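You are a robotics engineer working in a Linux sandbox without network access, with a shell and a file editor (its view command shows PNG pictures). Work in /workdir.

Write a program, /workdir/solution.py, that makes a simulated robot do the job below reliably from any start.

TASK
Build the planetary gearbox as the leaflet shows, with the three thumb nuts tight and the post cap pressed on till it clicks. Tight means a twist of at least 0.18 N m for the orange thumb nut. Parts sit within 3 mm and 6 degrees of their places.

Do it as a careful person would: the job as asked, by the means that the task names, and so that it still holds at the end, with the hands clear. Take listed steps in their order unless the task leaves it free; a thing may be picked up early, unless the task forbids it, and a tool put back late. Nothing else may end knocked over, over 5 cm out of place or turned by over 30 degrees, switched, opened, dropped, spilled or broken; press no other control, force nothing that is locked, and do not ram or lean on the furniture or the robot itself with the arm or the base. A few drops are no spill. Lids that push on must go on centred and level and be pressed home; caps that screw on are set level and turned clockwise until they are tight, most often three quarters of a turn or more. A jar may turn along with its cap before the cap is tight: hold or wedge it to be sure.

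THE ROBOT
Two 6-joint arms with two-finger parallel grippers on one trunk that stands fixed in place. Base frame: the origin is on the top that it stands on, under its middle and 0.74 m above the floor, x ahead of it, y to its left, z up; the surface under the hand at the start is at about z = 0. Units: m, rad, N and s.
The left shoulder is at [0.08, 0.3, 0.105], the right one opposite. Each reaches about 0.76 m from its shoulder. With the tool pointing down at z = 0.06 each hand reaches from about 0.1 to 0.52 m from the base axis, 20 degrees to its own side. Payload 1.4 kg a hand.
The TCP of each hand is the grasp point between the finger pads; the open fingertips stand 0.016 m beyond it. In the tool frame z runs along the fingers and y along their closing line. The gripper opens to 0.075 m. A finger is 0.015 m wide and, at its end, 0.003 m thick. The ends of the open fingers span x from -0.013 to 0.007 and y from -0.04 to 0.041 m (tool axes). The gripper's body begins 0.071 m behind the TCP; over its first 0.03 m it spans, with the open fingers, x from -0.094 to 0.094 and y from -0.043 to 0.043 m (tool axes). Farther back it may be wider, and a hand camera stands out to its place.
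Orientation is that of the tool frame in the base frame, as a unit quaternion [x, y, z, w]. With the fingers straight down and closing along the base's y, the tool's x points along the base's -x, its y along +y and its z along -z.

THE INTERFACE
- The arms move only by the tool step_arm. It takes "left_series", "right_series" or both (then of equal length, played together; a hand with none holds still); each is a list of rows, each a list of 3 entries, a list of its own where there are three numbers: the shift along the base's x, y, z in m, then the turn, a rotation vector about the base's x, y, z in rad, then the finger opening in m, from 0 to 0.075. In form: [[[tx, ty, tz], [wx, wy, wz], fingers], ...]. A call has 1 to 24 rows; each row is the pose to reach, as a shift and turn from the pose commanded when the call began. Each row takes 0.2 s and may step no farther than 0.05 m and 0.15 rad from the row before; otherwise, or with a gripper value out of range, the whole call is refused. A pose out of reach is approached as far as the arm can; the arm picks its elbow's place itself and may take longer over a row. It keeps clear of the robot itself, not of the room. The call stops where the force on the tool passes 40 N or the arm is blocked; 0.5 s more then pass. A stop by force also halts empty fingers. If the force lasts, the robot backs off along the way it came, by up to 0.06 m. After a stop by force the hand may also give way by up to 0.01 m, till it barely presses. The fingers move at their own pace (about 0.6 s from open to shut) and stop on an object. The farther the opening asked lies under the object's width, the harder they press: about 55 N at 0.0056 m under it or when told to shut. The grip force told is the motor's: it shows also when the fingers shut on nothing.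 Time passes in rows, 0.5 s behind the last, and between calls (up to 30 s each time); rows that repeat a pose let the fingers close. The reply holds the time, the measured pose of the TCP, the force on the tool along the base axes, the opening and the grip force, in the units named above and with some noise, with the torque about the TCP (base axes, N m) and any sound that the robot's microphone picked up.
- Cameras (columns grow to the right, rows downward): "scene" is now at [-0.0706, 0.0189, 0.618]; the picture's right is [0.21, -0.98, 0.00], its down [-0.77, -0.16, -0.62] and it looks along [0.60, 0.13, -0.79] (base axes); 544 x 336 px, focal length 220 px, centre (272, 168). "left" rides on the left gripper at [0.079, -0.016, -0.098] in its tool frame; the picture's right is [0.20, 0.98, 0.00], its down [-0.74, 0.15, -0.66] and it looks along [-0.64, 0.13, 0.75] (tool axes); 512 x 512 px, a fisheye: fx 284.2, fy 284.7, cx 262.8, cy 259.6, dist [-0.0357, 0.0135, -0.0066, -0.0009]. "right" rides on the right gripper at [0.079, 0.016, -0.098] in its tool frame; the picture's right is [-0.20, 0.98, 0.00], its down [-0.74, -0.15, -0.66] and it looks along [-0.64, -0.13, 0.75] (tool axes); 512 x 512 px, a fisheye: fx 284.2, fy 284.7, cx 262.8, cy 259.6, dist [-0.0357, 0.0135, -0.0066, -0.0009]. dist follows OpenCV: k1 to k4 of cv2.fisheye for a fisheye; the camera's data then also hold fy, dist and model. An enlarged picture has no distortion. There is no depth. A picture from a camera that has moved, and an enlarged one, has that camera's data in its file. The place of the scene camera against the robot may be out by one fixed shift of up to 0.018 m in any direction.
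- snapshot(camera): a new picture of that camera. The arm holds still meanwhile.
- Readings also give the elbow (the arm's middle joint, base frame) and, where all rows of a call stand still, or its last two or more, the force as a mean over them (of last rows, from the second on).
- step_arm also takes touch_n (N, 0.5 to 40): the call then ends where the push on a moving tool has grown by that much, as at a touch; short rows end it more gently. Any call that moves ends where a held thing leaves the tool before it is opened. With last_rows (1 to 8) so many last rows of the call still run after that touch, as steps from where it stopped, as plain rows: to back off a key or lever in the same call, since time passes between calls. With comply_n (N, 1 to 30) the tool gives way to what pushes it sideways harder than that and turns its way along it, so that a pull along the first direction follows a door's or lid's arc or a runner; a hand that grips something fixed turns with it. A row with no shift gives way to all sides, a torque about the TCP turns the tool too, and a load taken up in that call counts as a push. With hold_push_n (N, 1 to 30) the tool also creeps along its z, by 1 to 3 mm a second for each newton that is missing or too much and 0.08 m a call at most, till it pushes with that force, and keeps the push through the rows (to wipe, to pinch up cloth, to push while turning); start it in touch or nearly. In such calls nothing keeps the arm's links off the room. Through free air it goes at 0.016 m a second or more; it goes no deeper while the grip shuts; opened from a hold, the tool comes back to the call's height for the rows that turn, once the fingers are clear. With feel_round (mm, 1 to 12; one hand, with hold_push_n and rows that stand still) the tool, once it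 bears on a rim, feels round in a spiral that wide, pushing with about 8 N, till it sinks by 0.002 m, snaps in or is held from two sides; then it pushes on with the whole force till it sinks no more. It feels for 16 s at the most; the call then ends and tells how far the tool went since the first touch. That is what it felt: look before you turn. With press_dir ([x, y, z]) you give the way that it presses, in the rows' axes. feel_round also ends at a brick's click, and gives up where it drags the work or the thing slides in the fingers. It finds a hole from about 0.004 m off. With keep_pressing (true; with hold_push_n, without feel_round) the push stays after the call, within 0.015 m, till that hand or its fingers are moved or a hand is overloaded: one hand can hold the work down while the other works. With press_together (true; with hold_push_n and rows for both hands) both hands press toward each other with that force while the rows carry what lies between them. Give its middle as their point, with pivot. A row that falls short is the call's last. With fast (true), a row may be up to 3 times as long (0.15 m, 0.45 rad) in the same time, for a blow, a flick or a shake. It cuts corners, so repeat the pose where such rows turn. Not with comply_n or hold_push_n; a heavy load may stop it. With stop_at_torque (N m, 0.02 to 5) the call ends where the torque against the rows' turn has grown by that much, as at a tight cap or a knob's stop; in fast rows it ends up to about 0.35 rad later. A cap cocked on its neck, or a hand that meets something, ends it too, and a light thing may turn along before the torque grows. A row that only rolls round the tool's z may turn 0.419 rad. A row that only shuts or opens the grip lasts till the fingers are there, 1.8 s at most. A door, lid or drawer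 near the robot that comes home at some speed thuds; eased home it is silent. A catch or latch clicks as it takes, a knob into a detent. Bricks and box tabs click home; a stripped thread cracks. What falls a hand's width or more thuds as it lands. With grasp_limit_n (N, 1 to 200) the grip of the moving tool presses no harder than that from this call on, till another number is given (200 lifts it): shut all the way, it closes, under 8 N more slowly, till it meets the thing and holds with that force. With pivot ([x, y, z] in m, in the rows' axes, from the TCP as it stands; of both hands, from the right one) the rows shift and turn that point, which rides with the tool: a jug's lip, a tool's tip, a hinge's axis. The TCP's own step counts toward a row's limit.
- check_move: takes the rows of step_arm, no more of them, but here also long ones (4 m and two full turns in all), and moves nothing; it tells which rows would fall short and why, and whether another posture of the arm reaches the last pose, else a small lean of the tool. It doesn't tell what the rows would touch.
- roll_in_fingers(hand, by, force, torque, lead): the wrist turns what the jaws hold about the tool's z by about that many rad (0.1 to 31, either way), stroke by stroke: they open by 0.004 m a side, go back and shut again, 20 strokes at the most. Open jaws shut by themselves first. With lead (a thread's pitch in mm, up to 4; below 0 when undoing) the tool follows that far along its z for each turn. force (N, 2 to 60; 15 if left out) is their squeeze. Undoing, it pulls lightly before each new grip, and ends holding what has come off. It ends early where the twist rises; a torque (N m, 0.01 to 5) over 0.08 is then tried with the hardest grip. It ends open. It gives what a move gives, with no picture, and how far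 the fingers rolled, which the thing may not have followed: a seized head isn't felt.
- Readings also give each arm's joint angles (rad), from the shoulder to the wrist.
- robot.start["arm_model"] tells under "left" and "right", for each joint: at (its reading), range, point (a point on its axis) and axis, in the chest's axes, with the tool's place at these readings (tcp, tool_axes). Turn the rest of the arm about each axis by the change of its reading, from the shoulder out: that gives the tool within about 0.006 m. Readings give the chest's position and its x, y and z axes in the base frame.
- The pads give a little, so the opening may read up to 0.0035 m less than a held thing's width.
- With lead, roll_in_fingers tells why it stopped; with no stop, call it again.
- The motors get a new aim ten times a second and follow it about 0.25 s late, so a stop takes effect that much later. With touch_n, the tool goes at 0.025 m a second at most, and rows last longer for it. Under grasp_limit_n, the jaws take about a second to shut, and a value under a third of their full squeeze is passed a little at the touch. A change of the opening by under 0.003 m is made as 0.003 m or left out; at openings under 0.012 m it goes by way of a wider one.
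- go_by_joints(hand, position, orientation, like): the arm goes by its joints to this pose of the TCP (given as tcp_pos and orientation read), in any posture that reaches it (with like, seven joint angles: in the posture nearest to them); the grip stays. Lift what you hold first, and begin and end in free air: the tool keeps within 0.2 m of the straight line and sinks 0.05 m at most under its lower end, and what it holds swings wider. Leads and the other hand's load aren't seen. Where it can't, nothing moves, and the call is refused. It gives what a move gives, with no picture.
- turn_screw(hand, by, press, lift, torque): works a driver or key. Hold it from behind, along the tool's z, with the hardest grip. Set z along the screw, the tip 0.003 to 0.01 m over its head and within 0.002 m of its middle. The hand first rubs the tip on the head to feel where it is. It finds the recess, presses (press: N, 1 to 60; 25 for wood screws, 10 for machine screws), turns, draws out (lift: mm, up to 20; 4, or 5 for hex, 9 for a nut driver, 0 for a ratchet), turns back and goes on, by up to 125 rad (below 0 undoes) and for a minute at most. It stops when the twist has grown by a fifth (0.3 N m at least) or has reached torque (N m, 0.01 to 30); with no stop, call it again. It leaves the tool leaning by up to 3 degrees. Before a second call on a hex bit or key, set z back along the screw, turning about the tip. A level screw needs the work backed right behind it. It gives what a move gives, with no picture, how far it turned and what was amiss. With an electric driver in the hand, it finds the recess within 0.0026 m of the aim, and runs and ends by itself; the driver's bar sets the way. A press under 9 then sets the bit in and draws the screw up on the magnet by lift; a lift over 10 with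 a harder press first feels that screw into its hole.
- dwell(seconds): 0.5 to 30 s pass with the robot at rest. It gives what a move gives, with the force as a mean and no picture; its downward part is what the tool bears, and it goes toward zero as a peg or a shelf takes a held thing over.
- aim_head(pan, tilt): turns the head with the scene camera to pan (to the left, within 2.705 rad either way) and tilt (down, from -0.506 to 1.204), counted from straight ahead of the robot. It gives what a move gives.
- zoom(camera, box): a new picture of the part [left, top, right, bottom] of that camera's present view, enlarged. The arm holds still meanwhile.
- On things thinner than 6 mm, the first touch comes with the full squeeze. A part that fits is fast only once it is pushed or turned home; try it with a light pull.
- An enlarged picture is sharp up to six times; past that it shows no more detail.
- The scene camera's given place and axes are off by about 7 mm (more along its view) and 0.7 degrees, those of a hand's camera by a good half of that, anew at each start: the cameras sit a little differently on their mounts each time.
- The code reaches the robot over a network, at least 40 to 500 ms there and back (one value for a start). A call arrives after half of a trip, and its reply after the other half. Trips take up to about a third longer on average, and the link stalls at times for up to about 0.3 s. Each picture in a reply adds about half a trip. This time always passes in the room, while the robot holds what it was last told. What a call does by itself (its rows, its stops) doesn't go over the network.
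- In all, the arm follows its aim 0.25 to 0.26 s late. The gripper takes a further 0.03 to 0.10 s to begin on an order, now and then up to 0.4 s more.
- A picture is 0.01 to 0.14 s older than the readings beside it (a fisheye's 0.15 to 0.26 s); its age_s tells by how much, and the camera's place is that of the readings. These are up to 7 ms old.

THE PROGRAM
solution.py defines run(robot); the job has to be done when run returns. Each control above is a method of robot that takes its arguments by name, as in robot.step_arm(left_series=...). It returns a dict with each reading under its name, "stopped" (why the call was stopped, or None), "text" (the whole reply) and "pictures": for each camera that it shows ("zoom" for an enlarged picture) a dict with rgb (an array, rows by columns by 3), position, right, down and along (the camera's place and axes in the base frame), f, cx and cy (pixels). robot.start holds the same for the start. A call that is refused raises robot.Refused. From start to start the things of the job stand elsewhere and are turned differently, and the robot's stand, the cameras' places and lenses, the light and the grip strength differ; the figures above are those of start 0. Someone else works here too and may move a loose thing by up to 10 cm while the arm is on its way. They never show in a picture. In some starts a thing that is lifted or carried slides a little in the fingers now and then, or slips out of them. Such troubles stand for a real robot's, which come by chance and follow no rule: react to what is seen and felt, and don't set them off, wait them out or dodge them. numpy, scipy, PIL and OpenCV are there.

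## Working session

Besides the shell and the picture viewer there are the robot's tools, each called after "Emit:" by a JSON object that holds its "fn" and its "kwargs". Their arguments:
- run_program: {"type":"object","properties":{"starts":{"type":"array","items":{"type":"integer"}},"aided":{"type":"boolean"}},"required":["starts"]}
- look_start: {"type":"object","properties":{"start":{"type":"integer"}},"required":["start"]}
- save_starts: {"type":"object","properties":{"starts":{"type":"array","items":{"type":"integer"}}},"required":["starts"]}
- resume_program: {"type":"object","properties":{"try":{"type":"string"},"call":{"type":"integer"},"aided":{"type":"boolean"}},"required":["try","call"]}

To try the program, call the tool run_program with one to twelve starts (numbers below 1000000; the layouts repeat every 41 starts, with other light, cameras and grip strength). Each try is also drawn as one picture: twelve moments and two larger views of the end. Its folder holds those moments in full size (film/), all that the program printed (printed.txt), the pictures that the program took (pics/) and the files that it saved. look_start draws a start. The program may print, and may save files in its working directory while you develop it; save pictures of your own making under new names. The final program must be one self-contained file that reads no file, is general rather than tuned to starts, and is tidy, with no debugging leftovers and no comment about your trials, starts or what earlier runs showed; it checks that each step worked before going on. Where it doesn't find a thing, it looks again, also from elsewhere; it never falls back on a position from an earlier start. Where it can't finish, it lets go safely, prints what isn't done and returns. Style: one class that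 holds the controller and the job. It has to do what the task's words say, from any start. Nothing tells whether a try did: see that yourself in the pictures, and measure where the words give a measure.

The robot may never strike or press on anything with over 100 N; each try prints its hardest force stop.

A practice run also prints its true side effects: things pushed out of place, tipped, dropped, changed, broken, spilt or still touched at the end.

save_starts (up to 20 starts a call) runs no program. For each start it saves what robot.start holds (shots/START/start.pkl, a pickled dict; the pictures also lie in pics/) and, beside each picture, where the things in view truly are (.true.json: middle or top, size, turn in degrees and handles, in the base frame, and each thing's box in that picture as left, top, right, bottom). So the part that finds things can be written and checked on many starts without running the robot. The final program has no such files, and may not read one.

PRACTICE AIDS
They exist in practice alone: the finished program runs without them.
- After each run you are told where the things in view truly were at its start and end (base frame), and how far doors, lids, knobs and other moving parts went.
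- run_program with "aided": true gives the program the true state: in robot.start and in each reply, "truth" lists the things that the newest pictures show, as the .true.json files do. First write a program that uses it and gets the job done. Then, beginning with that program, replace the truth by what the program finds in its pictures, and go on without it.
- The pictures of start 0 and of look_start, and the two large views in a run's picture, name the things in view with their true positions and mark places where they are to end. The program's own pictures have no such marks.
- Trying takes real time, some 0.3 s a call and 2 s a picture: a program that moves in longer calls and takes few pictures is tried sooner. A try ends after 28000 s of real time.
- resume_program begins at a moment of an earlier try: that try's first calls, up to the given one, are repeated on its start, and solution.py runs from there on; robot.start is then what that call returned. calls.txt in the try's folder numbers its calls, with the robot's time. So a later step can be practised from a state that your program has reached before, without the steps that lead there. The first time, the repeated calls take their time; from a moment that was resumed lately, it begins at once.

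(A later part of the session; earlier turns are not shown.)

```bash
cd /workdir; ls; wc -l src/*.py dev/*.py
```

```text
data
dev
pics
runs
shots
solution.py
src
start0
   112 src/a_math.py
   119 src/b_shape.py
    77 src/c_parts.py
   125 src/d_fit.py
    89 src/e_arm.py
   192 src/f_grid.py
    72 src/g_room.py
    89 src/h_find.py
   122 src/i_kinds.py
   157 src/p_class.py
   164 src/q_travel.py
   118 src/r_look.py
   116 src/s_plan.py
   248 src/t_move.py
    88 src/u_fix.py
   162 src/v_job.py
    11 dev/an1.py
    32 dev/bias.py
    14 dev/bias2.py
    17 dev/bias3.py
    19 dev/bias4.py
     3 dev/bias5.py
    17 dev/cal1.py
    46 dev/cal2.py
    28 dev/cal3.py
    36 dev/colstat.py
    14 dev/drops.py
     5 dev/ed.py
    26 dev/findtest.py
    44 dev/fitbase.py
    35 dev/fitkin.py
    23 dev/fits.py
    42 dev/fitshape.py
    54 dev/grid.py
    18 dev/gripview.py
    28 dev/guard.py
    25 dev/guard2.py
    47 dev/harness.py
    92 dev/kin.py
    13 dev/labview.py
    18 dev/lag.py
     6 dev/lg.py
     5 dev/lib.py
    35 dev/mkset.py
    19 dev/mkviews.py
    12 dev/mkviews7.py
    27 dev/mont.py
     7 dev/offline.py
     9 dev/rec.py
    56 dev/shapes.py
     5 dev/stub_full.py
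    13 dev/tints.py
    45 dev/topple.py
    12 dev/tr.py
    21 dev/views.py
  3029 total
```

```bash
cd /workdir; cat src/a_math.py src/b_shape.py src/c_parts.py src/d_fit.py
```

```text
import re
from contextlib import suppress
from itertools import product
from types import SimpleNamespace

import cv2
import numpy as np
from scipy.optimize import least_squares
from scipy.spatial.transform import Rotation

MM, FULL = 0.001, 2 * np.pi
UP = np.array([0.0, 0.0, 1.0])


# ---------------------------------------------------------------- poses and cameras

def turn(vector):
    """Rotation matrix of a rotation vector."""
    return cv2.Rodrigues(np.asarray(vector, float).reshape(3, 1))[0]


def turn_vector(matrix):
    return Rotation.from_matrix(matrix[:3, :3]).as_rotvec()


def pose(position=(0, 0, 0), rotation=None):
    result = np.eye(4)
    result[:3, 3] = position
    if rotation is not None:
        result[:3, :3] = rotation
    return result


def upright(x, y, z=0.0, yaw=0.0):
    return pose((x, y, z), turn((0, 0, yaw)))


def inverse(frame):
    return pose(-frame[:3, :3].T @ frame[:3, 3], frame[:3, :3].T)


def apply(frame, points):
    return np.asarray(points) @ frame[:3, :3].T + frame[:3, 3]


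def nudged(frame, step):
    """The frame shifted by step[:3] and turned about its own origin by step[3:], in outer axes."""
    return pose(frame[:3, 3] + step[:3], turn(step[3:]) @ frame[:3, :3])


def difference(goal, frame):
    """The step that nudges frame onto goal."""
    return np.r_[goal[:3, 3] - frame[:3, 3], turn_vector(goal[:3, :3] @ frame[:3, :3].T)]


def yaw_of(frame):
    return np.arctan2(frame[1, 0] - frame[0, 1], frame[0, 0] + frame[1, 1])


def tilt_of(frame):
    return np.arccos(np.clip(frame[2, 2], -1, 1))


def on_its_side(frame):
    return 0.1 < tilt_of(frame) < 3


def wrapped(angle, period=FULL):
    return (angle + period / 2) % period - period / 2


def unit(vectors):
    return vectors / (np.linalg.norm(vectors, axis=-1, keepdims=True) + 1e-12)


def camera_pose(picture):
    axes = np.array([picture['right'], picture['down'], picture['along']]).T
    return pose(picture['position'], Rotation.from_matrix(axes).as_matrix())


def project(picture, points):
    """Array coordinates (column, row) of points that are given in the camera's frame."""
    flat, depth = points[..., :2], points[..., 2:]
    centre = np.array([picture['cx'], picture['cy']]) - 0.5
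    if picture.get('model') != 'fisheye':
        return picture['f'] * flat / np.maximum(depth, 1e-3) + centre
    radius = np.linalg.norm(flat, axis=-1, keepdims=True) + 1e-12
    angle = np.arctan2(radius, depth)
    bent = angle * np.polyval([*picture['dist'][::-1], 1], angle ** 2)
    return flat / radius * bent * [picture['f'], picture['fy']] + centre


def rays(picture, pixels):
    """Unit rays in the camera's frame through array coordinates."""
    flat = np.asarray(pixels, float) + 0.5 - [picture['cx'], picture['cy']]
    flat = flat / [picture['f'], picture.get('fy', picture['f'])]
    if picture.get('model') != 'fisheye':
        return unit(np.concatenate([flat, np.ones_like(flat[..., :1])], -1))
    bent = angle = np.linalg.norm(flat, axis=-1, keepdims=True) + 1e-12
    for _ in range(6):
        angle = bent / np.polyval([*picture['dist'][::-1], 1], angle ** 2)
    return np.concatenate([flat / bent * np.sin(angle), np.cos(angle)], -1)


def sample(image, pixels):
    """Bilinear samples of an image at an array of (column, row) pairs."""
    grid = pixels.astype(np.float32).reshape(-1, 2)
    count = len(grid)
    grid = np.concatenate([grid, np.zeros((-count % 256 or 256, 2), np.float32)]).reshape(-1, 256, 2)
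    values = cv2.remap(image, grid, None, cv2.INTER_LINEAR, borderMode=cv2.BORDER_REPLICATE)
    return values.reshape(-1, *image.shape[2:])[:count].reshape(*pixels.shape[:-1], *image.shape[2:])


# ---------------------------------------------------------------- solids
# A loft is a stack of closed outlines (levels by corners by x, y, z), from the bottom up, in mm.

def polar(radius, angle):
    return np.stack(np.broadcast_arrays(radius * np.cos(angle), radius * np.sin(angle)), -1)


def stacked(levels):
    return np.array([np.c_[outline, np.full(len(outline), z)] for outline, z in levels])


def prism(outline, bottom, top):
    return stacked([(outline, bottom), (outline, top)])


def turned(profile, at=(0, 0), sides=48):
    """A round loft from (radius, height) pairs."""
    angles = np.arange(sides) * 2 * np.pi / sides
    return stacked([(polar(radius, angles) + at, z) for radius, z in profile])


def toothed(count, flank, phase=0.0):
    """Outline of a wheel whose teeth have the flank [(radius, half width), ...], from the inside out."""
    radii, halves = np.array(flank, float).T
    angles = np.arcsin(halves / radii)
    one = np.r_[-angles, angles[::-1]] + phase
    return np.concatenate([polar(np.r_[radii, radii[::-1]], one + k * 2 * np.pi / count) for k in range(count)])


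def spoked(count, hub, half, end, length, phase=0.0):
    """Outline of a hub with flat spokes that end in discs."""
    root, neck = np.arcsin(half / hub), np.pi - np.arcsin(min(half / end, 1))
    if end <= half:
        neck = np.pi / 2
    spoke = np.concatenate([polar(end, np.linspace(-neck, neck, 21)) + (length, 0),
                            polar(hub, np.linspace(root, 2 * np.pi / count - root, 3 + 36 // count))])
    return np.concatenate([spoke @ turn((0, 0, phase + k * 2 * np.pi / count))[:2, :2].T for k in range(count)])


def boxed(left, right, near, far, corner=0.0):
    """Outline of a rectangle, with rounded corners if a radius is given."""
    middles = [(right - corner, far - corner), (left + corner, far - corner),
               (left + corner, near + corner), (right - corner, near + corner)]
    steps = np.linspace(0, 1, 7 if corner else 1)
    return np.concatenate([polar(corner, (k + steps) * np.pi / 2) + middle for k, middle in enumerate(middles)])


def loft_edges(loft, sign):
    """Ends and the two face normals of all edges of a loft; sign is -1 for a hole."""
    onward = np.roll(loft, -1, axis=1)
    sides = sign * unit(np.cross(onward[1:] - loft[:-1], loft[1:] - onward[:-1]))
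    cap = np.broadcast_to(UP, (1, *loft.shape[1:]))
    faces = np.concatenate([-cap, sides, cap])
    level = (loft, onward, faces[:-1], faces[1:])
    rising = (loft[:-1], loft[1:], sides, np.roll(sides, 1, axis=1))
    return [np.concatenate([a.reshape(-1, 3), b.reshape(-1, 3)]) for a, b in zip(level, rising)]


def make_model(solids, holes=(), spacing=0.7, cell=0.5):
    """Edge samples (for fitting), voxels (for sight lines) and skin points (for clearance), in m."""
    lofts = [(loft, 1) for loft in solids] + [(loft, -1) for loft in holes]
    start, end, first, second = map(np.concatenate, zip(*[loft_edges(*item) for item in lofts]))
    length = np.linalg.norm(end - start, axis=1)
    marks = np.arange(spacing / 2, length.sum(), spacing)
    edge = np.searchsorted(np.cumsum(length), marks)
    share = (1 - (np.cumsum(length)[edge] - marks) / length[edge])[:, None]
    points = start[edge] * (1 - share) + end[edge] * share
    low = points.min(0) - 2 * cell
    size = np.ceil((points.max(0) - low) / cell).astype(int) + 3
    voxels = np.zeros(size[::-1], np.uint8)
    for loft, sign in lofts:
        heights = loft[:, 0, 2]
        for layer in range(size[2]):
            z = low[2] + layer * cell
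            if heights[0] - (sign < 0) * cell <= z <= heights[-1] + (sign < 0) * cell:
                k = np.clip(np.searchsorted(heights, z), 1, len(heights) - 1)
                part = np.clip((z - heights[k - 1]) / (heights[k] - heights[k - 1] + 1e-9), 0, 1)
                outline = loft[k - 1, :, :2] * (1 - part) + loft[k, :, :2] * part
                corners = np.round((outline - low[:2]) / cell * 16).astype(np.int32)
                cv2.fillPoly(voxels[layer], [corners], int(sign > 0), shift=4)
    core = np.array([cv2.erode(layer, np.ones((3, 3), np.uint8)) for layer in voxels]) > 0
    inner = core & np.roll(core, 1, 0) & np.roll(core, -1, 0)
    skin = np.argwhere((voxels > 0) & ~inner)[:, ::-1] * cell + low
    return SimpleNamespace(
        points=points * MM, along=unit(end - start)[edge], first=first[edge], second=second[edge],
        crease=np.sum(first * second, 1)[edge] < 0.88, voxels=core, low=low * MM, cell=cell * MM,
        high=(low + (size - 1) * cell) * MM, skin=thinned(skin * MM, 0.7 * MM))


def thinned(points, spacing):
    """One point of each cube of that size."""
    cubes = np.floor((points - points.min(0)) / spacing).astype(np.int64)
    return points[np.unique(cubes @ [1, 1 << 20, 1 << 40], return_index=True)[1]]


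def filled(model, points):
    """Whether points in the model's frame lie in its material."""
    index = np.rint((points - model.low) / model.cell).astype(int)
    index = np.clip(index, 0, np.array(model.voxels.shape[::-1]) - 1)
    return model.voxels[index[..., 2], index[..., 1], index[..., 0]]


def hidden_by(model, points, eye):
    """Whether the model blocks the lines from points to the eye, all in the model's frame."""
    way = unit(eye - points)
    bounds = (np.stack([model.low, model.high])[:, None] - points) / np.where(np.abs(way) < 1e-9, 1e-9, way)
    enter = np.maximum(bounds.min(0).max(1), 1.2 * MM)
    leave = np.minimum(bounds.max(0).min(1), np.linalg.norm(eye - points, axis=1))
    hidden = np.zeros(len(points), bool)
    stride = 2 * model.cell
    while True:
        todo = np.flatnonzero((enter < leave) & ~hidden)
        if not len(todo):
            return hidden
        steps = enter[todo, None] + stride * np.arange(16)
        hidden[todo] = filled(model, points[todo, None] + way[todo, None] * steps[..., None]).any(1)
        enter[todo] += 16 * stride



# ---------------------------------------------------------------- the parts of the kit (mm, standing upright)

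THIRDS = np.radians([90, 210, 330])
STUDS, PINS = polar(62.2, THIRDS), polar(30.1, THIRDS + np.pi)
POST_TOP, STUD_TOP, PIN_TOP = 89.0, 78.0, 30.7


def rod(radius, bottom, top, chamfer=0.0, at=(0, 0)):
    tip = [(radius, top - chamfer), (radius - chamfer, top)] if chamfer else [(radius, top)]
    return turned([(radius, bottom), *tip], at, 24 if radius < 6 else 48 if radius < 20 else 96)


def gear(flank, bevelled, phase=0.0):
    middle, end = toothed(12, flank, phase), toothed(12, bevelled, phase)
    return stacked([(end, 0), (middle, 1.6), (middle, 12.4), (end, 14)])


def part_shapes():
    """The solids and the holes of each kind of part."""
    gaps = toothed(36, [(43.5, 2.9), (45.2, 2.35), (48.0, 1.25)])
    wide_gaps = toothed(36, [(43.7, 3.15), (45.2, 2.9), (48.0, 1.8)])
    lobes = [toothed(14, [(12.2 - less, 2.3), (12.6 - less, 1.7), (12.95 - less, 0.6)]) for less in (0, 0.6)]
    return {
        'base': ([prism(boxed(-70.2, 70.2, -58.2, 76.2, 7.5), 0, 10), rod(4.8, 10, POST_TOP, 1.6),
                  *[rod(2.75, 10, STUD_TOP, 0.85, at) for at in STUDS]], []),
        'bearing': ([turned([(13.9, 0), (15, 1.1), (15, 7.9), (13.9, 9), (12.2, 9), (12.19, 8.7), (8.01, 8.7), (8, 9)])],
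                    [turned([(5.95, 0), (5.05, 0.9), (5.05, 8.1), (5.95, 9)])]),
        'carrier': ([prism(spoked(3, 14, 8, 8, 30.1, -np.pi / 2), 0, 7.5),
                     *[rod(4, 7.5, PIN_TOP, 1.6, at) for at in PINS]], [rod(5.2, 0, 7.5)]),
        'ring': ([rod(56.2, 17.3, 30.7, 0.6), *[rod(8.45, 0, 48, 0.6, at) for at in STUDS]],
                 [stacked([(gaps, 17.3), (gaps, 29.3), (wide_gaps, 30.7)]),
                  *[rod(3.35, 0, 48, 0, at) for at in STUDS]]),
        'planet': ([gear([(12.4, 1.86), (14.55, 1.98), (17.05, 0.74)], [(11.9, 0.92), (14.55, 0.48), (15.8, 0.21)]),
                    rod(9.07, 14, 27, 0.63)], [turned([(4.3, 0), (4.3, 26.4), (4.9, 27)])]),
        'sun': ([gear([(12.2, 1.57), (14.1, 2.06), (17.05, 0.73)], [(11.7, 0.8), (14.1, 0.5), (15.85, 0.2)], np.pi / 12),
                 rod(11.67, 14, 41, 0.7), prism(boxed(-8.1, 8.1, -8.1, 8.1), 41, 50)], [rod(5.1, 0, 50)]),
        'cover': ([prism(spoked(3, 21, 8, 9.5, 62.2, np.pi / 2), 0, 8)],
                  [rod(12.25, 0, 8), *[rod(3.45, 0, 8, 0, at) for at in STUDS]]),
        'nut': ([rod(6, 0, 5.5), stacked([(lobes[0], 5.5), (lobes[0], 15.4), (lobes[1], 16)]), rod(4.35, 15.99, 16.01),
                 rod(4.35, -0.01, 0.01)], [rod(3.3, -0.01, 16.01)]),
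        'crank': ([prism(spoked(1, 15.5, 7, 7.5, 35), 0, 10), rod(7.5, 10, 36, 2, (35, 0))],
                  [prism(boxed(-8.45, 8.45, -8.45, 8.45), 0, 10)]),
        'cap': ([turned([(9.6, 0), (10, 0.4), (10, 9.2), (9.5, 10.15), (10, 11.1), (10, 13.5), (8.5, 15)])],
                [rod(5.2, 0, 10)]),
    }


# ---------------------------------------------------------------- the gripper (mm, tool frame)

def finger_shape(grown=0.0):
    """The finger on the side of +y, its pad at y = 0."""
    sections = [(-71, -94, 4, 25), (-57, -94, 4, 25), (-45, -61, 3.3, 21), (-28, -41.5, 2.4, 14),
                (-14, -29.5, 1.6, 8.3), (0, -18, 0.9, 5.7), (15.5 + grown, -4.5, 0, 3)]
    return stacked([(boxed(back - grown, 7 + grown, inner - grown, outer + grown), z)
                    for z, back, inner, outer in sections])


def hull_points(model, fine, coarse):
    return np.concatenate([thinned(model.points, fine), thinned(model.skin, coarse)])


def make_gripper():
    """Points on a finger and on the rest of the hand, and both fingers a little enlarged, as they block the view."""
    finger = make_model([finger_shape()], cell=1.0)
    body = make_model([prism(boxed(-94, 8, -44, 44), -92, -63), prism(boxed(-15, 80, -24, 24), -128, -114),
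                       prism(boxed(73, 107, -33, 33), -131, -96), rod(33, -190, -92, 0, (-44, 0))], cell=2.0)
    grown = finger_shape(2.0)
    return SimpleNamespace(
        finger=hull_points(finger, 2.5 * MM, 6 * MM), body=hull_points(body, 7 * MM, 9 * MM),
        blockers=[make_model([loft], cell=1.0) for loft in (grown, grown[:, ::-1] * [1, -1, 1])])


def hand_points(gripper, opening):
    finger = gripper.finger + (0, opening / 2, 0)
    return np.concatenate([finger, finger * [1, -1, 1], gripper.body])

# ---------------------------------------------------------------- fitting a model to pictures
# A view is a picture with the pose of its camera; a body is a model with a pose.

def make_view(picture, frame):
    shades = np.sqrt(picture['rgb'].astype(np.float32) + 8)
    red, green, blue = cv2.split(shades)
    tones = cv2.merge([(red + green + blue) / 3, 1.3 * (red - green), 1.3 * ((red + green) / 2 - blue)])
    return SimpleNamespace(picture=picture, frame=frame, tones=tones, size=np.array(tones.shape[1::-1]), blurs={})


def blurred(view, sigma):
    if sigma not in view.blurs:
        view.blurs[sigma] = cv2.GaussianBlur(view.tones, (0, 0), sigma)
    return view.blurs[sigma]


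def pixels_of(view, points):
    return project(view.picture, apply(inverse(view.frame), points))


def in_view(view, points, margin=4):
    local = apply(inverse(view.frame), points)
    pixels = project(view.picture, local)
    return (local[..., 2] > 0.02) & np.all((pixels > margin) & (pixels < view.size - margin), -1)


def unhidden(view, points, bodies):
    free = np.ones(len(points), bool)
    for model, frame in bodies:
        back = inverse(frame)
        free[free] = ~hidden_by(model, apply(back, points[free]), apply(back, view.frame[:3, 3]))
    return free


def visible_edges(view, model, frame, others=(), most=900):
    """Indices of the model's edge samples that show in the view, and which of them lie on its outline."""
    sight = apply(inverse(frame), view.frame[:3, 3]) - model.points
    first, second = np.sum(model.first * sight, 1) > 0, np.sum(model.second * sight, 1) > 0
    index = np.flatnonzero((first != second) | (model.crease & first))
    index = index[in_view(view, apply(frame, model.points[index]))]
    index = index[np.linspace(0, len(index) - 1, min(len(index), 2 * most)).astype(int)]
    lifted = model.points[index] + 0.3 * MM * unit(model.first[index] + model.second[index])
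    index = index[unhidden(view, apply(frame, lifted), [(model, frame), *others])]
    index = index[np.linspace(0, len(index) - 1, min(len(index), most)).astype(int)]
    return index, first[index] != second[index]


def edge_lines(view, model, frame, index):
    """Points, pixels and unit normals in the picture of some edge samples."""
    points = apply(frame, model.points[index])
    pixels = pixels_of(view, points)
    along = unit(pixels_of(view, points + 0.1 * MM * model.along[index] @ frame[:3, :3].T) - pixels)
    return points, pixels, along[:, ::-1] * [1, -1]


def find_edges(view, pixels, normals, reach):
    """For each line, the offset along its normal to the likeliest edge within reach pixels, and its weight."""
    stride = max(1.0, reach / 6)
    image = blurred(view, round(0.8 * stride, 1))
    offsets = np.arange(-8, 9) * stride * 0.75
    across = pixels[:, None] + normals[:, None] * offsets[:, None]
    aside = normals[:, None, ::-1] * [1, -1] * 1.5 * stride
    profile = sum(sample(image, across + k * aside) for k in (-1, 0, 1)) / 3
    slope = np.linalg.norm(profile[:, 2:] - profile[:, :-2], axis=2)
    before, middle, after = slope[:, :-2], slope[:, 1:-1], slope[:, 2:]
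    shift = 0.5 * (after - before) / np.maximum(2 * middle - before - after, 1e-6)
    where = offsets[2:-2] + np.clip(shift, -0.5, 0.5) * stride * 0.75
    strength = ((middle >= before) & (middle > after)) * middle ** 2 / (middle ** 2 + 0.35 ** 2)
    best = np.argmax(strength * np.exp(-2 * (where / reach) ** 2), 1)
    rows = np.arange(len(pixels))
    return where[rows, best], strength[rows, best]


def slide(view, model, frames, others, reach, axes=np.eye(3)[:2]):
    """Try some poses at all shifts along two axes. Returns the pose that has the most edges on the picture's edges."""
    steps = np.arange(-reach, reach + 1e-6, max(0.6 * MM, reach / 20))
    shifts = np.stack(np.meshgrid(steps, steps), -1).reshape(-1, 2) @ axes
    middle = apply(frames[0], model.points.mean(0))
    moves = pixels_of(view, middle + shifts) - pixels_of(view, middle)
    sigma = round(float(np.clip(0.45 * np.linalg.norm(moves[1] - moves[0]), 1, 4)), 1)
    x, y = (cv2.Sobel(blurred(view, sigma), -1, *order) * sigma / 4 for order in ((1, 0), (0, 1)))
    xx, xy, yy = (x * x).sum(2), (x * y).sum(2), (y * y).sum(2)
    field = cv2.merge([xx - yy, 2 * xy]) / (xx + yy + 0.3 ** 2)[..., None]
    best = (-np.inf, frames[0])
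    for frame in frames:
        index, _ = visible_edges(view, model, frame, others, 260)
        if len(index) >= 10:
            _, pixels, normals = edge_lines(view, model, frame, index)
            doubled = polar(1, 2 * np.arctan2(normals[:, 1], normals[:, 0]))
            scores = np.einsum('spk,pk->s', sample(field, pixels + moves[:, None]), doubled) / (len(index) + 20)
            best = max(best, (scores.max(), pose(shifts[np.argmax(scores)]) @ frame), key=lambda option: option[0])
    return best


def fit_pose(views, model, frame, doubt, others=(), reaches=(12, 8, 5, 3, 2, 2), prior=None):
    """Refine a pose by the edges in the views. doubt holds the six deviations of the prior pose.

    Returns the pose and the share of the model's edges that the pictures confirm."""
    prior = frame if prior is None else prior
    firmness = 1 / np.maximum(np.asarray(doubt, float), 1e-6) ** 2
    confirmed = 0.0
    for stage, reach in enumerate(reaches):
        if stage % 2 == 0:
            chosen = [visible_edges(view, model, frame, others) for view in views]
        for _ in range(2):
            matrix, vector = np.diag(firmness), firmness * difference(prior, frame)
            hits = []
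            for view, (index, outline) in zip(views, chosen):
                if len(index) < 10:
                    continue
                points, pixels, normals = edge_lines(view, model, frame, index)
                offset, strength = find_edges(view, pixels, normals, reach)
                slopes = np.stack([np.sum((pixels_of(view, points + 1e-5 * axis) - pixels) * normals, 1) / 1e-5
                                   for axis in np.eye(3)], 1)
                jacobian = np.c_[slopes, np.cross(points - frame[:3, 3], slopes)]
                weight = strength * np.where(outline, 1, 0.6) / (1 + (offset / (0.35 * reach)) ** 2) ** 2
                weight = weight * 0.4 / reach ** 2
                matrix = matrix + jacobian.T @ (jacobian * weight[:, None])
                vector = vector + jacobian.T @ (weight * offset)
                hits.append(strength * (np.abs(offset) < 1.5))
            frame = nudged(frame, np.linalg.solve(matrix, vector))
            confirmed = np.concatenate(hits).mean() if hits else 0.0
    return frame, confirmed
```

```bash
cd /workdir; cat src/e_arm.py src/f_grid.py src/g_room.py
```

```text
# ---------------------------------------------------------------- arm kinematics
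# Joint angles: turn of the foot, shoulder, elbow, wrist pitch, wrist side, roll; alike for both arms.

OPEN, STIFFNESS = 0.075, 3500.0
JOINT_PLAY = np.array([0.0018, 0.0035, 0.003, 0.0065, 0.007, 0.008])
JOINT_WEIGHT = np.array([1.0, 1.5, 1.5, 1.0, 1.0, 0.6])
MOST_MISS = np.r_[[1.5 * MM] * 3, [0.015] * 3]
PARKED = np.array([0.0, -0.5, 1.25, 0.9, 0.0, 0.0])


def read_pose(reply, side):
    return pose(reply[side + '_tcp_pos'], Rotation.from_quat(reply[side + '_orientation']).as_matrix())


def arm_geometry(start, side):
    """Link lengths and joint limits from the robot's own model of an arm."""
    model, real = start['arm_model'][side], [0, 1, 3, 4, 5, 6]
    points = np.array(model['point'])[real] + start['chest position']
    axes, at = unit(np.array(model['axis'])[real]), np.array(model['at'])[real]
    tool = np.array(model['tool_axes'])
    tcp = np.array(model['tcp']) + start['chest position']
    signs = np.sign([axes[0, 2], 1, 1, 1, axes[4] @ tool[0], axes[5] @ tool[2]])
    wrist = points[4] + axes[4] * ((points[5] - points[4]) @ axes[4])
    upper, fore = points[2] - points[1], points[3] - points[2]
    bend = np.arccos(unit(upper) @ unit(fore)) - at[2]
    limits = (np.array(model['range'])[real] - [[0], [0], [-bend], [bend], [np.pi / 2], [0]]) * signs[:, None]
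    return SimpleNamespace(
        foot=np.r_[points[0, :2], points[1, 2]], shoulder=np.linalg.norm((points[1] - points[0])[:2]),
        upper=np.linalg.norm(upper), fore=np.linalg.norm(fore), wrist=np.linalg.norm(wrist - points[3]),
        hand=tool @ (tcp - wrist), low=limits.min(1), high=limits.max(1),
        camera=inverse(read_pose(start, side)) @ camera_pose(start['pictures'][side]))


def link_frames(arm, angles):
    """Frames at the shoulder, the elbow, the wrist's pitch joint, the wrist's centre and the TCP."""
    frame = pose(arm.foot, turn((0, 0, angles[0]))) @ pose((arm.shoulder, 0, 0), turn((0, angles[1], 0)))
    frames = [frame]
    for shift, rotation in (((0, 0, arm.upper), turn((0, angles[2], 0))), ((0, 0, arm.fore), turn((0, angles[3], 0))),
                            ((0, 0, arm.wrist), turn((angles[4], 0, 0)) @ turn((0, 0, angles[5]))), (arm.hand, None)):
        frames.append(frames[-1] @ pose(shift, rotation))
    return frames


def forward(arm, angles):
    return link_frames(arm, angles)[-1]


def backward(arm, tool):
    """Joint angles for a pose of the TCP, or None where the links are too short."""
    wrist = tool[:3, 3] - tool[:3, :3] @ arm.hand - arm.foot
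    heading = np.arctan2(wrist[1], wrist[0])
    local = turn((0, 0, -heading)) @ tool[:3, :3]
    pitch = np.arctan2(local[0, 2], local[2, 2]) % (2 * np.pi)
    out = np.hypot(wrist[0], wrist[1]) - arm.shoulder - arm.wrist * np.sin(pitch)
    rise = wrist[2] - arm.wrist * np.cos(pitch)
    cosine = (out ** 2 + rise ** 2 - arm.upper ** 2 - arm.fore ** 2) / (2 * arm.upper * arm.fore)
    if abs(cosine) > 1:
        return None
    elbow = np.arccos(cosine)
    shoulder = np.arctan2(out, rise) - np.arctan2(arm.fore * np.sin(elbow), arm.upper + arm.fore * cosine)
    return np.array([heading, shoulder, elbow, pitch - shoulder - elbow,
                     -np.arcsin(local[1, 2]), np.arctan2(local[1, 0], local[1, 1])])


def jacobian(shape, angles, point):
    """How a point that rides with the tool shifts and turns with each joint."""
    frames = [true_tool(shape, angles + 1e-5 * joint) @ pose(point) for joint in np.eye(7, 6)]
    return np.array([difference(frame, frames[6]) / 1e-5 for frame in frames[:6]]).T


def hand_pose(position, yaw, tilt):
    """The fingers point down, tilted away from the camera's side toward the heading yaw."""
    return pose(position, turn((0, 0, yaw)) @ turn((0, np.pi - tilt, 0)))


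def zoom_box(picture, point, half):
    """The box of a hand camera's picture whose enlargement shows that much round a point of the camera's frame."""
    depth = max(point[2], 0.3 * np.linalg.norm(point))
    centre, half = point[:2] / depth, min(half * np.linalg.norm(point) / depth ** 2, 0.8)
    size, wanted = np.array(picture['rgb'].shape[1::-1]), np.r_[centre - half, centre + half]
    box = np.tile(project(picture, np.r_[centre, 1.0]), 2) + [-20, -20, 20, 20]
    for _ in range(30):
        corners = rays(picture, box[[[0, 1], [2, 1], [0, 3], [2, 3]]] - 0.5)
        corners = corners[:, :2] / np.maximum(corners[:, 2:], 0.1)
        box += (wanted - np.r_[corners.min(0), corners.max(0)]) * picture['f'] * 0.6 / (1 + 1.5 * np.max(wanted ** 2))
        box = np.clip(box, [0, 0, 20, 20], np.r_[size - 20, size])
        box[2:] = np.maximum(box[2:], box[:2] + 20)
    return [round(float(edge), 1) for edge in box]


# ---------------------------------------------------------------- the cutting mat as a measuring grid

GRID_PITCH, GRID_BOLD, GRID_HEIGHT, MAT_LENGTH = 0.01, 5, 0.55 * MM, 0.62


def log_colours(picture, blur):
    return np.log(cv2.GaussianBlur(picture['rgb'].astype(np.float32), (0, 0), blur) + 4)


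def mat_tint(picture, frame):
    """The logarithm of the blue mat's colour in a picture, or None if it hardly shows."""
    pixels = np.mgrid[:picture['rgb'].shape[1]:3, :picture['rgb'].shape[0]:3].reshape(2, -1).T
    x, y, _ = on_plane(frame, rays(picture, pixels)).T
    shades = log_colours(picture, 2)[pixels[:, 1], pixels[:, 0]]
    blueness = shades[:, 2] - shades[:, 0]
    likely = (x > 0.15) & (x < 0.47) & (np.abs(y) < 0.4) & (blueness > -0.02) & (blueness < 0.62) & (shades[:, 1] > 4)
    if likely.sum() < 300:
        return None
    return np.median(shades[likely & (blueness > np.percentile(blueness[likely], 80) - 0.1)], 0)


def mat_pixels(picture, tint):
    shades = log_colours(picture, 2) - tint
    blueness = shades[..., 2] - shades[..., 0]
    return (blueness > -0.12) & (blueness < 0.25) & (shades[..., 1] > -0.8)


def mat_edges(views, tint):
    """The near, far and left edge of the mat and its right end, by the votes of some views; None if it is not found."""
    xs, ys = np.arange(0.0, 0.7, 0.003), np.arange(-0.4, 0.9, 0.003)
    ground = np.stack(np.broadcast_arrays(xs[:, None], ys, 0.0), -1)
    votes, seen = np.zeros((2, len(xs), len(ys)))
    for view in views:
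        shown = in_view(view, ground)
        if view.picture.get('model') == 'fisheye':
            shown &= in_clear_view(apply(inverse(view.frame), ground), 0.55)
        votes += shown * sample(mat_pixels(view.picture, tint).astype(np.float32), pixels_of(view, ground))
        seen += shown
    middle = np.abs(ys) < 0.33
    rows = votes[:, middle].sum(1) / (seen[:, middle].sum(1) + 20) > 0.3
    columns = votes[rows].sum(0) / (seen[rows].sum(0) + 20) > 0.3
    if rows.sum() < 60 or not columns.any():
        return None
    left = ys[columns].max()
    return SimpleNamespace(near=xs[rows].min(), far=xs[rows].max(), left=left, right=left - MAT_LENGTH)


def in_clear_view(points, farthest):
    """Whether points in a hand camera's frame are near enough and show ahead of the fingers."""
    return (unit(points)[..., 2] > 0.7) & (points[..., 1] < 0.05 * points[..., 2]) & (np.linalg.norm(points, axis=-1) < farthest)


def grid_ridges(picture, tint):
    """Pixels on the mat's pale lines, with the lines' normals and strengths."""
    shade = cv2.GaussianBlur(picture['rgb'][..., :2].astype(np.float32).sum(2), (0, 0), 1)
    x, y = cv2.Sobel(shade, -1, 1, 0) / 8, cv2.Sobel(shade, -1, 0, 1) / 8
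    xx, yy, xy = (cv2.Sobel(shade, -1, *order) / 4 for order in ((2, 0), (0, 2), (1, 1)))
    spread = np.hypot((xx - yy) / 2, xy)
    across, along = spread - (xx + yy) / 2, spread + (xx + yy) / 2
    normals = polar(1, np.arctan2(2 * xy, xx - yy) / 2 + np.pi / 2)
    shift = (x * normals[..., 0] + y * normals[..., 1]) / np.maximum(across, 1e-3)
    on_mat = cv2.erode(mat_pixels(picture, tint).astype(np.uint8), np.ones((7, 7))) > 0
    found = on_mat & (across > 2) & (np.abs(along) < 0.3 * across) & (np.abs(shift) < 0.5)
    return np.argwhere(found)[:, ::-1] + normals[found] * shift[found, None], normals[found], across[found]


def on_plane(frame, directions, height=0.0):
    """Where rays of a camera meet a level plane."""
    ways = directions @ frame[:3, :3].T
    return frame[:3, 3] + ways * (height - frame[2, 3]) / np.minimum(ways[..., 2:], -0.02)


def level_by_lines(frame, planes, weights, widths):
    """Turn a camera so that each line's plane of sight holds the x or the y axis. Also tells which."""
    for width in [*widths, None]:
        normals = planes @ frame[:3, :3].T
        runs = np.argmin(np.abs(normals[:, :2]), 1)
        misses = np.abs(normals[:, :2]).min(1) * np.sign(normals[np.arange(len(runs)), runs])
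        if width is None:
            return frame, runs, np.abs(misses) < 0.12
        slopes = np.cross(normals, np.eye(3)[runs])
        weighted = slopes * (weights * np.exp(-(misses / width) ** 2))[:, None]
        frame = nudged(frame, np.r_[0, 0, 0, -np.linalg.solve(weighted.T @ slopes + np.eye(3), weighted.T @ misses)])


def camera_by_grid(picture, frame, span, askew=False):
    """The camera's pose by the grid between two values of y, up to whole bold squares; None if too little shows."""
    tint = mat_tint(picture, frame)
    if tint is None:
        return None
    pixels, normals, strength = grid_ridges(picture, tint)
    sight, beside = rays(picture, pixels), rays(picture, pixels + normals)
    ground = on_plane(frame, sight)
    use = ((sight @ frame[2, :3]) < -0.4) & (ground[:, 1] > span[0]) & (ground[:, 1] < span[1])
    if use.sum() < 800:
        return None
    sight, beside, strength = sight[use], beside[use], strength[use]
    planes = unit(np.cross(sight, rays(picture, pixels + normals[:, ::-1] * [-1, 1])[use]))
    widths = np.repeat([0.2, 0.1, 0.06, 0.04, 0.04], 3) if askew else []
    frame, runs, use = level_by_lines(frame, planes, np.minimum(strength, 8), widths)
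    sight, beside, strength, axis = sight[use], beside[use], strength[use], 1 - runs[use]
    rows = np.arange(len(axis))
    slant = (on_plane(frame, sight) - frame[:3, 3])[:, :2] / frame[2, 3]
    apart = np.linalg.norm(slant - np.median(slant, 0), axis=1)
    heights = frame[2, 3] + np.arange(-0.04, 0.04, 0.0004)
    waves = np.exp(2j * np.pi / GRID_PITCH * np.outer(heights, slant[rows, axis]) - (apart / 0.35) ** 2)
    waves = np.stack([waves[:, axis == k].sum(1) for k in (0, 1)], 1)
    best = np.argmax(np.abs(waves).sum(1))
    phase = wrapped(-np.angle(waves[best]) / (2 * np.pi) * GRID_PITCH - frame[:2, 3], GRID_PITCH)
    frame = nudged(frame, np.r_[phase, heights[best] + GRID_HEIGHT - frame[2, 3], 0, 0, 0])
    for radius in np.repeat([0.3, 0.5, 0.8, 1.2, 3, 3], 3):
        ground = on_plane(frame, sight, GRID_HEIGHT)
        pixel = np.abs(on_plane(frame, beside, GRID_HEIGHT) - ground)[rows, axis] + 1e-5
        misses = wrapped(ground[rows, axis], GRID_PITCH) / pixel
        reach = ground - frame[:3, 3]
        slopes = np.eye(3)[axis] - UP * (reach[rows, axis] / reach[:, 2])[:, None]
        slopes = np.c_[slopes, np.cross(reach, slopes)] / pixel[:, None]
        use = (apart < radius) & (pixel < 0.0017)
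        weighted = slopes * (use / (1 + (misses / 0.4) ** 2))[:, None]
        frame = nudged(frame, -np.linalg.solve(weighted.T @ slopes + 1e3 * np.eye(6), weighted.T @ misses))
    if min(np.sum(use & (axis == k)) for k in (0, 1)) < 200 or np.mean(np.abs(misses[use]) < 0.5) < 0.7:
        return None
    number = np.rint(ground[rows, axis] / GRID_PITCH).astype(int) % GRID_BOLD
    for k in (0, 1):
        lines = use & (axis == k)
        bold = np.bincount(number[lines], strength[lines], GRID_BOLD) / (np.bincount(number[lines], None, GRID_BOLD) + 9)
        frame[k, 3] -= wrapped(np.argmax(bold), GRID_BOLD) * GRID_PITCH
    return frame


# ---------------------------------------------------------------- an arm's true pose
# Its errors: joint offsets (6), joint gains (6), shift and lean of the foot (6), camera mount (6), wrist length (1).

ERROR_DOUBT = np.r_[0.02, 0.03, 0.03, 0.06, 0.04, 0.04, 0.003, 0.005, 0.005, 0.005, 0.008, 0.005,
                    0.05, 0.05, 0.01, 0.02, 0.03, 1e-5, 0.003, 0.003, 0.006, 0.01, 0.01, 0.01, 0.002]
USUAL_ANGLES = np.array([0.0, 0.3, 1.5, 1.1, 0.0, 0.0])


def corrected(arm, errors):
    """The arm as it truly is."""
    shape = SimpleNamespace(**{**vars(arm), 'wrist': arm.wrist + errors[24]})
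    shape.offset, shape.gain = errors[:6] - errors[6:12] * USUAL_ANGLES, 1 + errors[6:12]
    shape.stand = pose(arm.foot + errors[12:15], turn(errors[15:18])) @ pose(-arm.foot)
    shape.camera = arm.camera @ pose(errors[18:21], turn(errors[21:24]))
    shape.errors = errors
    return shape


def true_tool(shape, angles):
    return shape.stand @ forward(shape, angles * shape.gain + shape.offset)


def angles_for(shape, tool, margin=0.04):
    """The readings at which the tool truly has this pose, or None if they are not within the limits."""
    angles = backward(shape, inverse(shape.stand) @ tool)
    if angles is None:
        return None
    angles = (angles - shape.offset) / shape.gain
    return angles if joint_room(shape, angles) > margin else None


def joint_room(shape, angles):
    """How far the nearest joint is from its limit or the elbow from being stretched."""
    return min(np.min(angles - shape.low), np.min(shape.high - angles), angles[2] - 0.25)


def fit_errors(arm, sightings, errors):
    """Errors that explain pairs of readings and camera poses by the grid, and the median miss in mm."""
    def misses(scaled, period=GRID_PITCH * GRID_BOLD):
        shape = corrected(arm, scaled * ERROR_DOUBT)
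        back = inverse(shape.camera)
        steps = np.array([difference(seen @ back, true_tool(shape, angles)) for angles, seen in sightings])
        if period:
            steps[:, :2] = wrapped(steps[:, :2], period)
        return steps

    def solve(scaled, scale):
        def residuals(values):
            steps = misses(values) / scale
            return np.r_[(steps / (1 + np.sum(steps ** 2, 1, keepdims=True) / 20) ** 0.4).ravel(), values]
        return least_squares(residuals, scaled, max_nfev=25).x

    scaled = errors / ERROR_DOUBT
    if not errors.any():
        scaled = solve(scaled, np.array([1e3, 1e3, 0.002, 0.006, 0.006, 0.006]))
        waves = np.exp(2j * np.pi * misses(scaled)[:, :2] / (GRID_PITCH * GRID_BOLD)).mean(0)
        scaled[12:14] += np.angle(waves) / (2 * np.pi) * GRID_PITCH * GRID_BOLD / ERROR_DOUBT[12:14]
        scaled = solve(scaled, np.array([0.002, 0.002, 0.001, 0.004, 0.004, 0.004]))
    scaled = solve(scaled, np.array([0.0005, 0.0005, 0.0003, 0.0015, 0.0015, 0.002]))
    return scaled * ERROR_DOUBT, np.median(np.linalg.norm(misses(scaled)[:, :3], axis=1)) / MM


# ---------------------------------------------------------------- clearance

def table_spots(near, far, right, left):
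    return np.stack(np.meshgrid(np.arange(near, far, 0.035), np.arange(right, left, 0.035), 0), -1).reshape(-1, 3)


def relief(bodies, centre, half, cell):
    """For each millimetre of height, the level distance to anything that high, round a centre."""
    low, count = np.asarray(centre[:2]) - half, int(2 * half / cell)
    heights = np.zeros((count, count), np.uint8)
    for model, frame in bodies:
        points = apply(frame, model.skin)
        index = np.floor((points[:, :2] - low) / cell).astype(int)
        inside = np.all((index >= 0) & (index < count), 1)
        np.maximum.at(heights, tuple(index[inside].T), np.clip(np.rint(points[inside, 2] / MM), 0, 250).astype(np.uint8))
    heights = cv2.morphologyEx(heights, cv2.MORPH_CLOSE, np.ones((2, 2), np.uint8), borderValue=0)
    levels = np.unique(heights)
    layers = [cv2.distanceTransform(np.uint8(heights <= level), cv2.DIST_L2, 5) for level in levels]
    return SimpleNamespace(low=low, cell=cell, layers=(np.minimum(layers, 0.05 / cell) - 0.5) * cell,
                           layer_at=np.searchsorted(levels, np.arange(256), 'right') - 1)


def room_in(land, points):
    """The least level distance from some points to the things that reach as high as they are."""
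    index = np.clip(((points[:, :2] - land.low) / land.cell).astype(int), 0, land.layers.shape[1] - 1)
    layer = land.layer_at[np.clip(points[:, 2] / MM, 0, 255).astype(int)]
    return float(land.layers[layer, index[:, 0], index[:, 1]].min())


HAND_BALLS = np.array([[-44, 0, -115, 34], [-44, 0, -165, 38], [-68, 30, -72, 34], [-68, -30, -72, 34],
                       [-18, 32, -68, 32], [-18, -32, -68, 32], [-15, 0, -25, 36], [0, 0, 0, 20], [35, 0, -120, 18]]) * MM


def arm_balls(shape, angles):
    """Rows of x, y, z and radius that hold the foot and the upper arm, the forearm, and the hand of an arm."""
    shoulder, elbow, pitch, _, tool = shape.stand @ np.array(link_frames(shape, angles * shape.gain + shape.offset))
    column = [[*shape.foot[:2], z, 0.048] for z in (0.03, 0.07, 0.11)]
    column += [[*shape.foot[:2] + (0, y), 0, 0.036] for y in (-0.075, -0.04, 0.04, 0.075)]
    upper = np.linspace([*shoulder[:3, 3], 0.036], [*elbow[:3, 3], 0.046], 7)
    fore = np.linspace([*apply(elbow, (-0.045, 0, 0)), 0.048], [*pitch[:3, 3], 0.042], 7)
    motor = [[*apply(pitch, (out, 0, shape.wrist)), 0.04] for out in (-0.065, 0)]
    camera = [[*apply(tool @ shape.camera, (0, 0, -0.015)), 0.022]]
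    return np.r_[column, upper], fore, np.r_[motor, np.c_[apply(tool, HAND_BALLS[:, :3]), HAND_BALLS[:, 3]], camera]


def ball_gap(some, others):
    return np.min(np.linalg.norm(some[:, None, :3] - others[:, :3], axis=2) - some[:, None, 3] - others[:, 3])


def wrist_place(shape, angles):
    """The wrist's level distance from the foot, and its height."""
    wrist = link_frames(shape, angles)[3][:3, 3]
    return np.linalg.norm((wrist - shape.foot)[:2]), wrist[2]


def with_wrist_at(shape, angles, out, height):
    """A posture like the given one, with the wrist at that distance from the foot and that height, or None."""
    for pitch in np.arange(min(angles[1:4].sum(), np.pi), 2.0, -0.08):
        rotation = turn((0, pitch, 0))
        lifted = backward(shape, pose(np.r_[shape.foot[:2] + (out, 0), height] + rotation @ shape.hand, rotation))
        if lifted is not None and joint_room(shape, lifted) > 0.05:
            return np.r_[angles[0], lifted[1:4], angles[4:]]
    return None


def along_path(corners):
    """A function from 0 to 1 that runs through some postures."""
    corners = np.array(corners)
    marks = np.r_[0, np.cumsum(np.linalg.norm(np.diff(corners, axis=0) * JOINT_WEIGHT, axis=1) + 1e-6)]
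    return lambda share: np.array([np.interp(share * marks[-1], marks, column) for column in corners.T])
```

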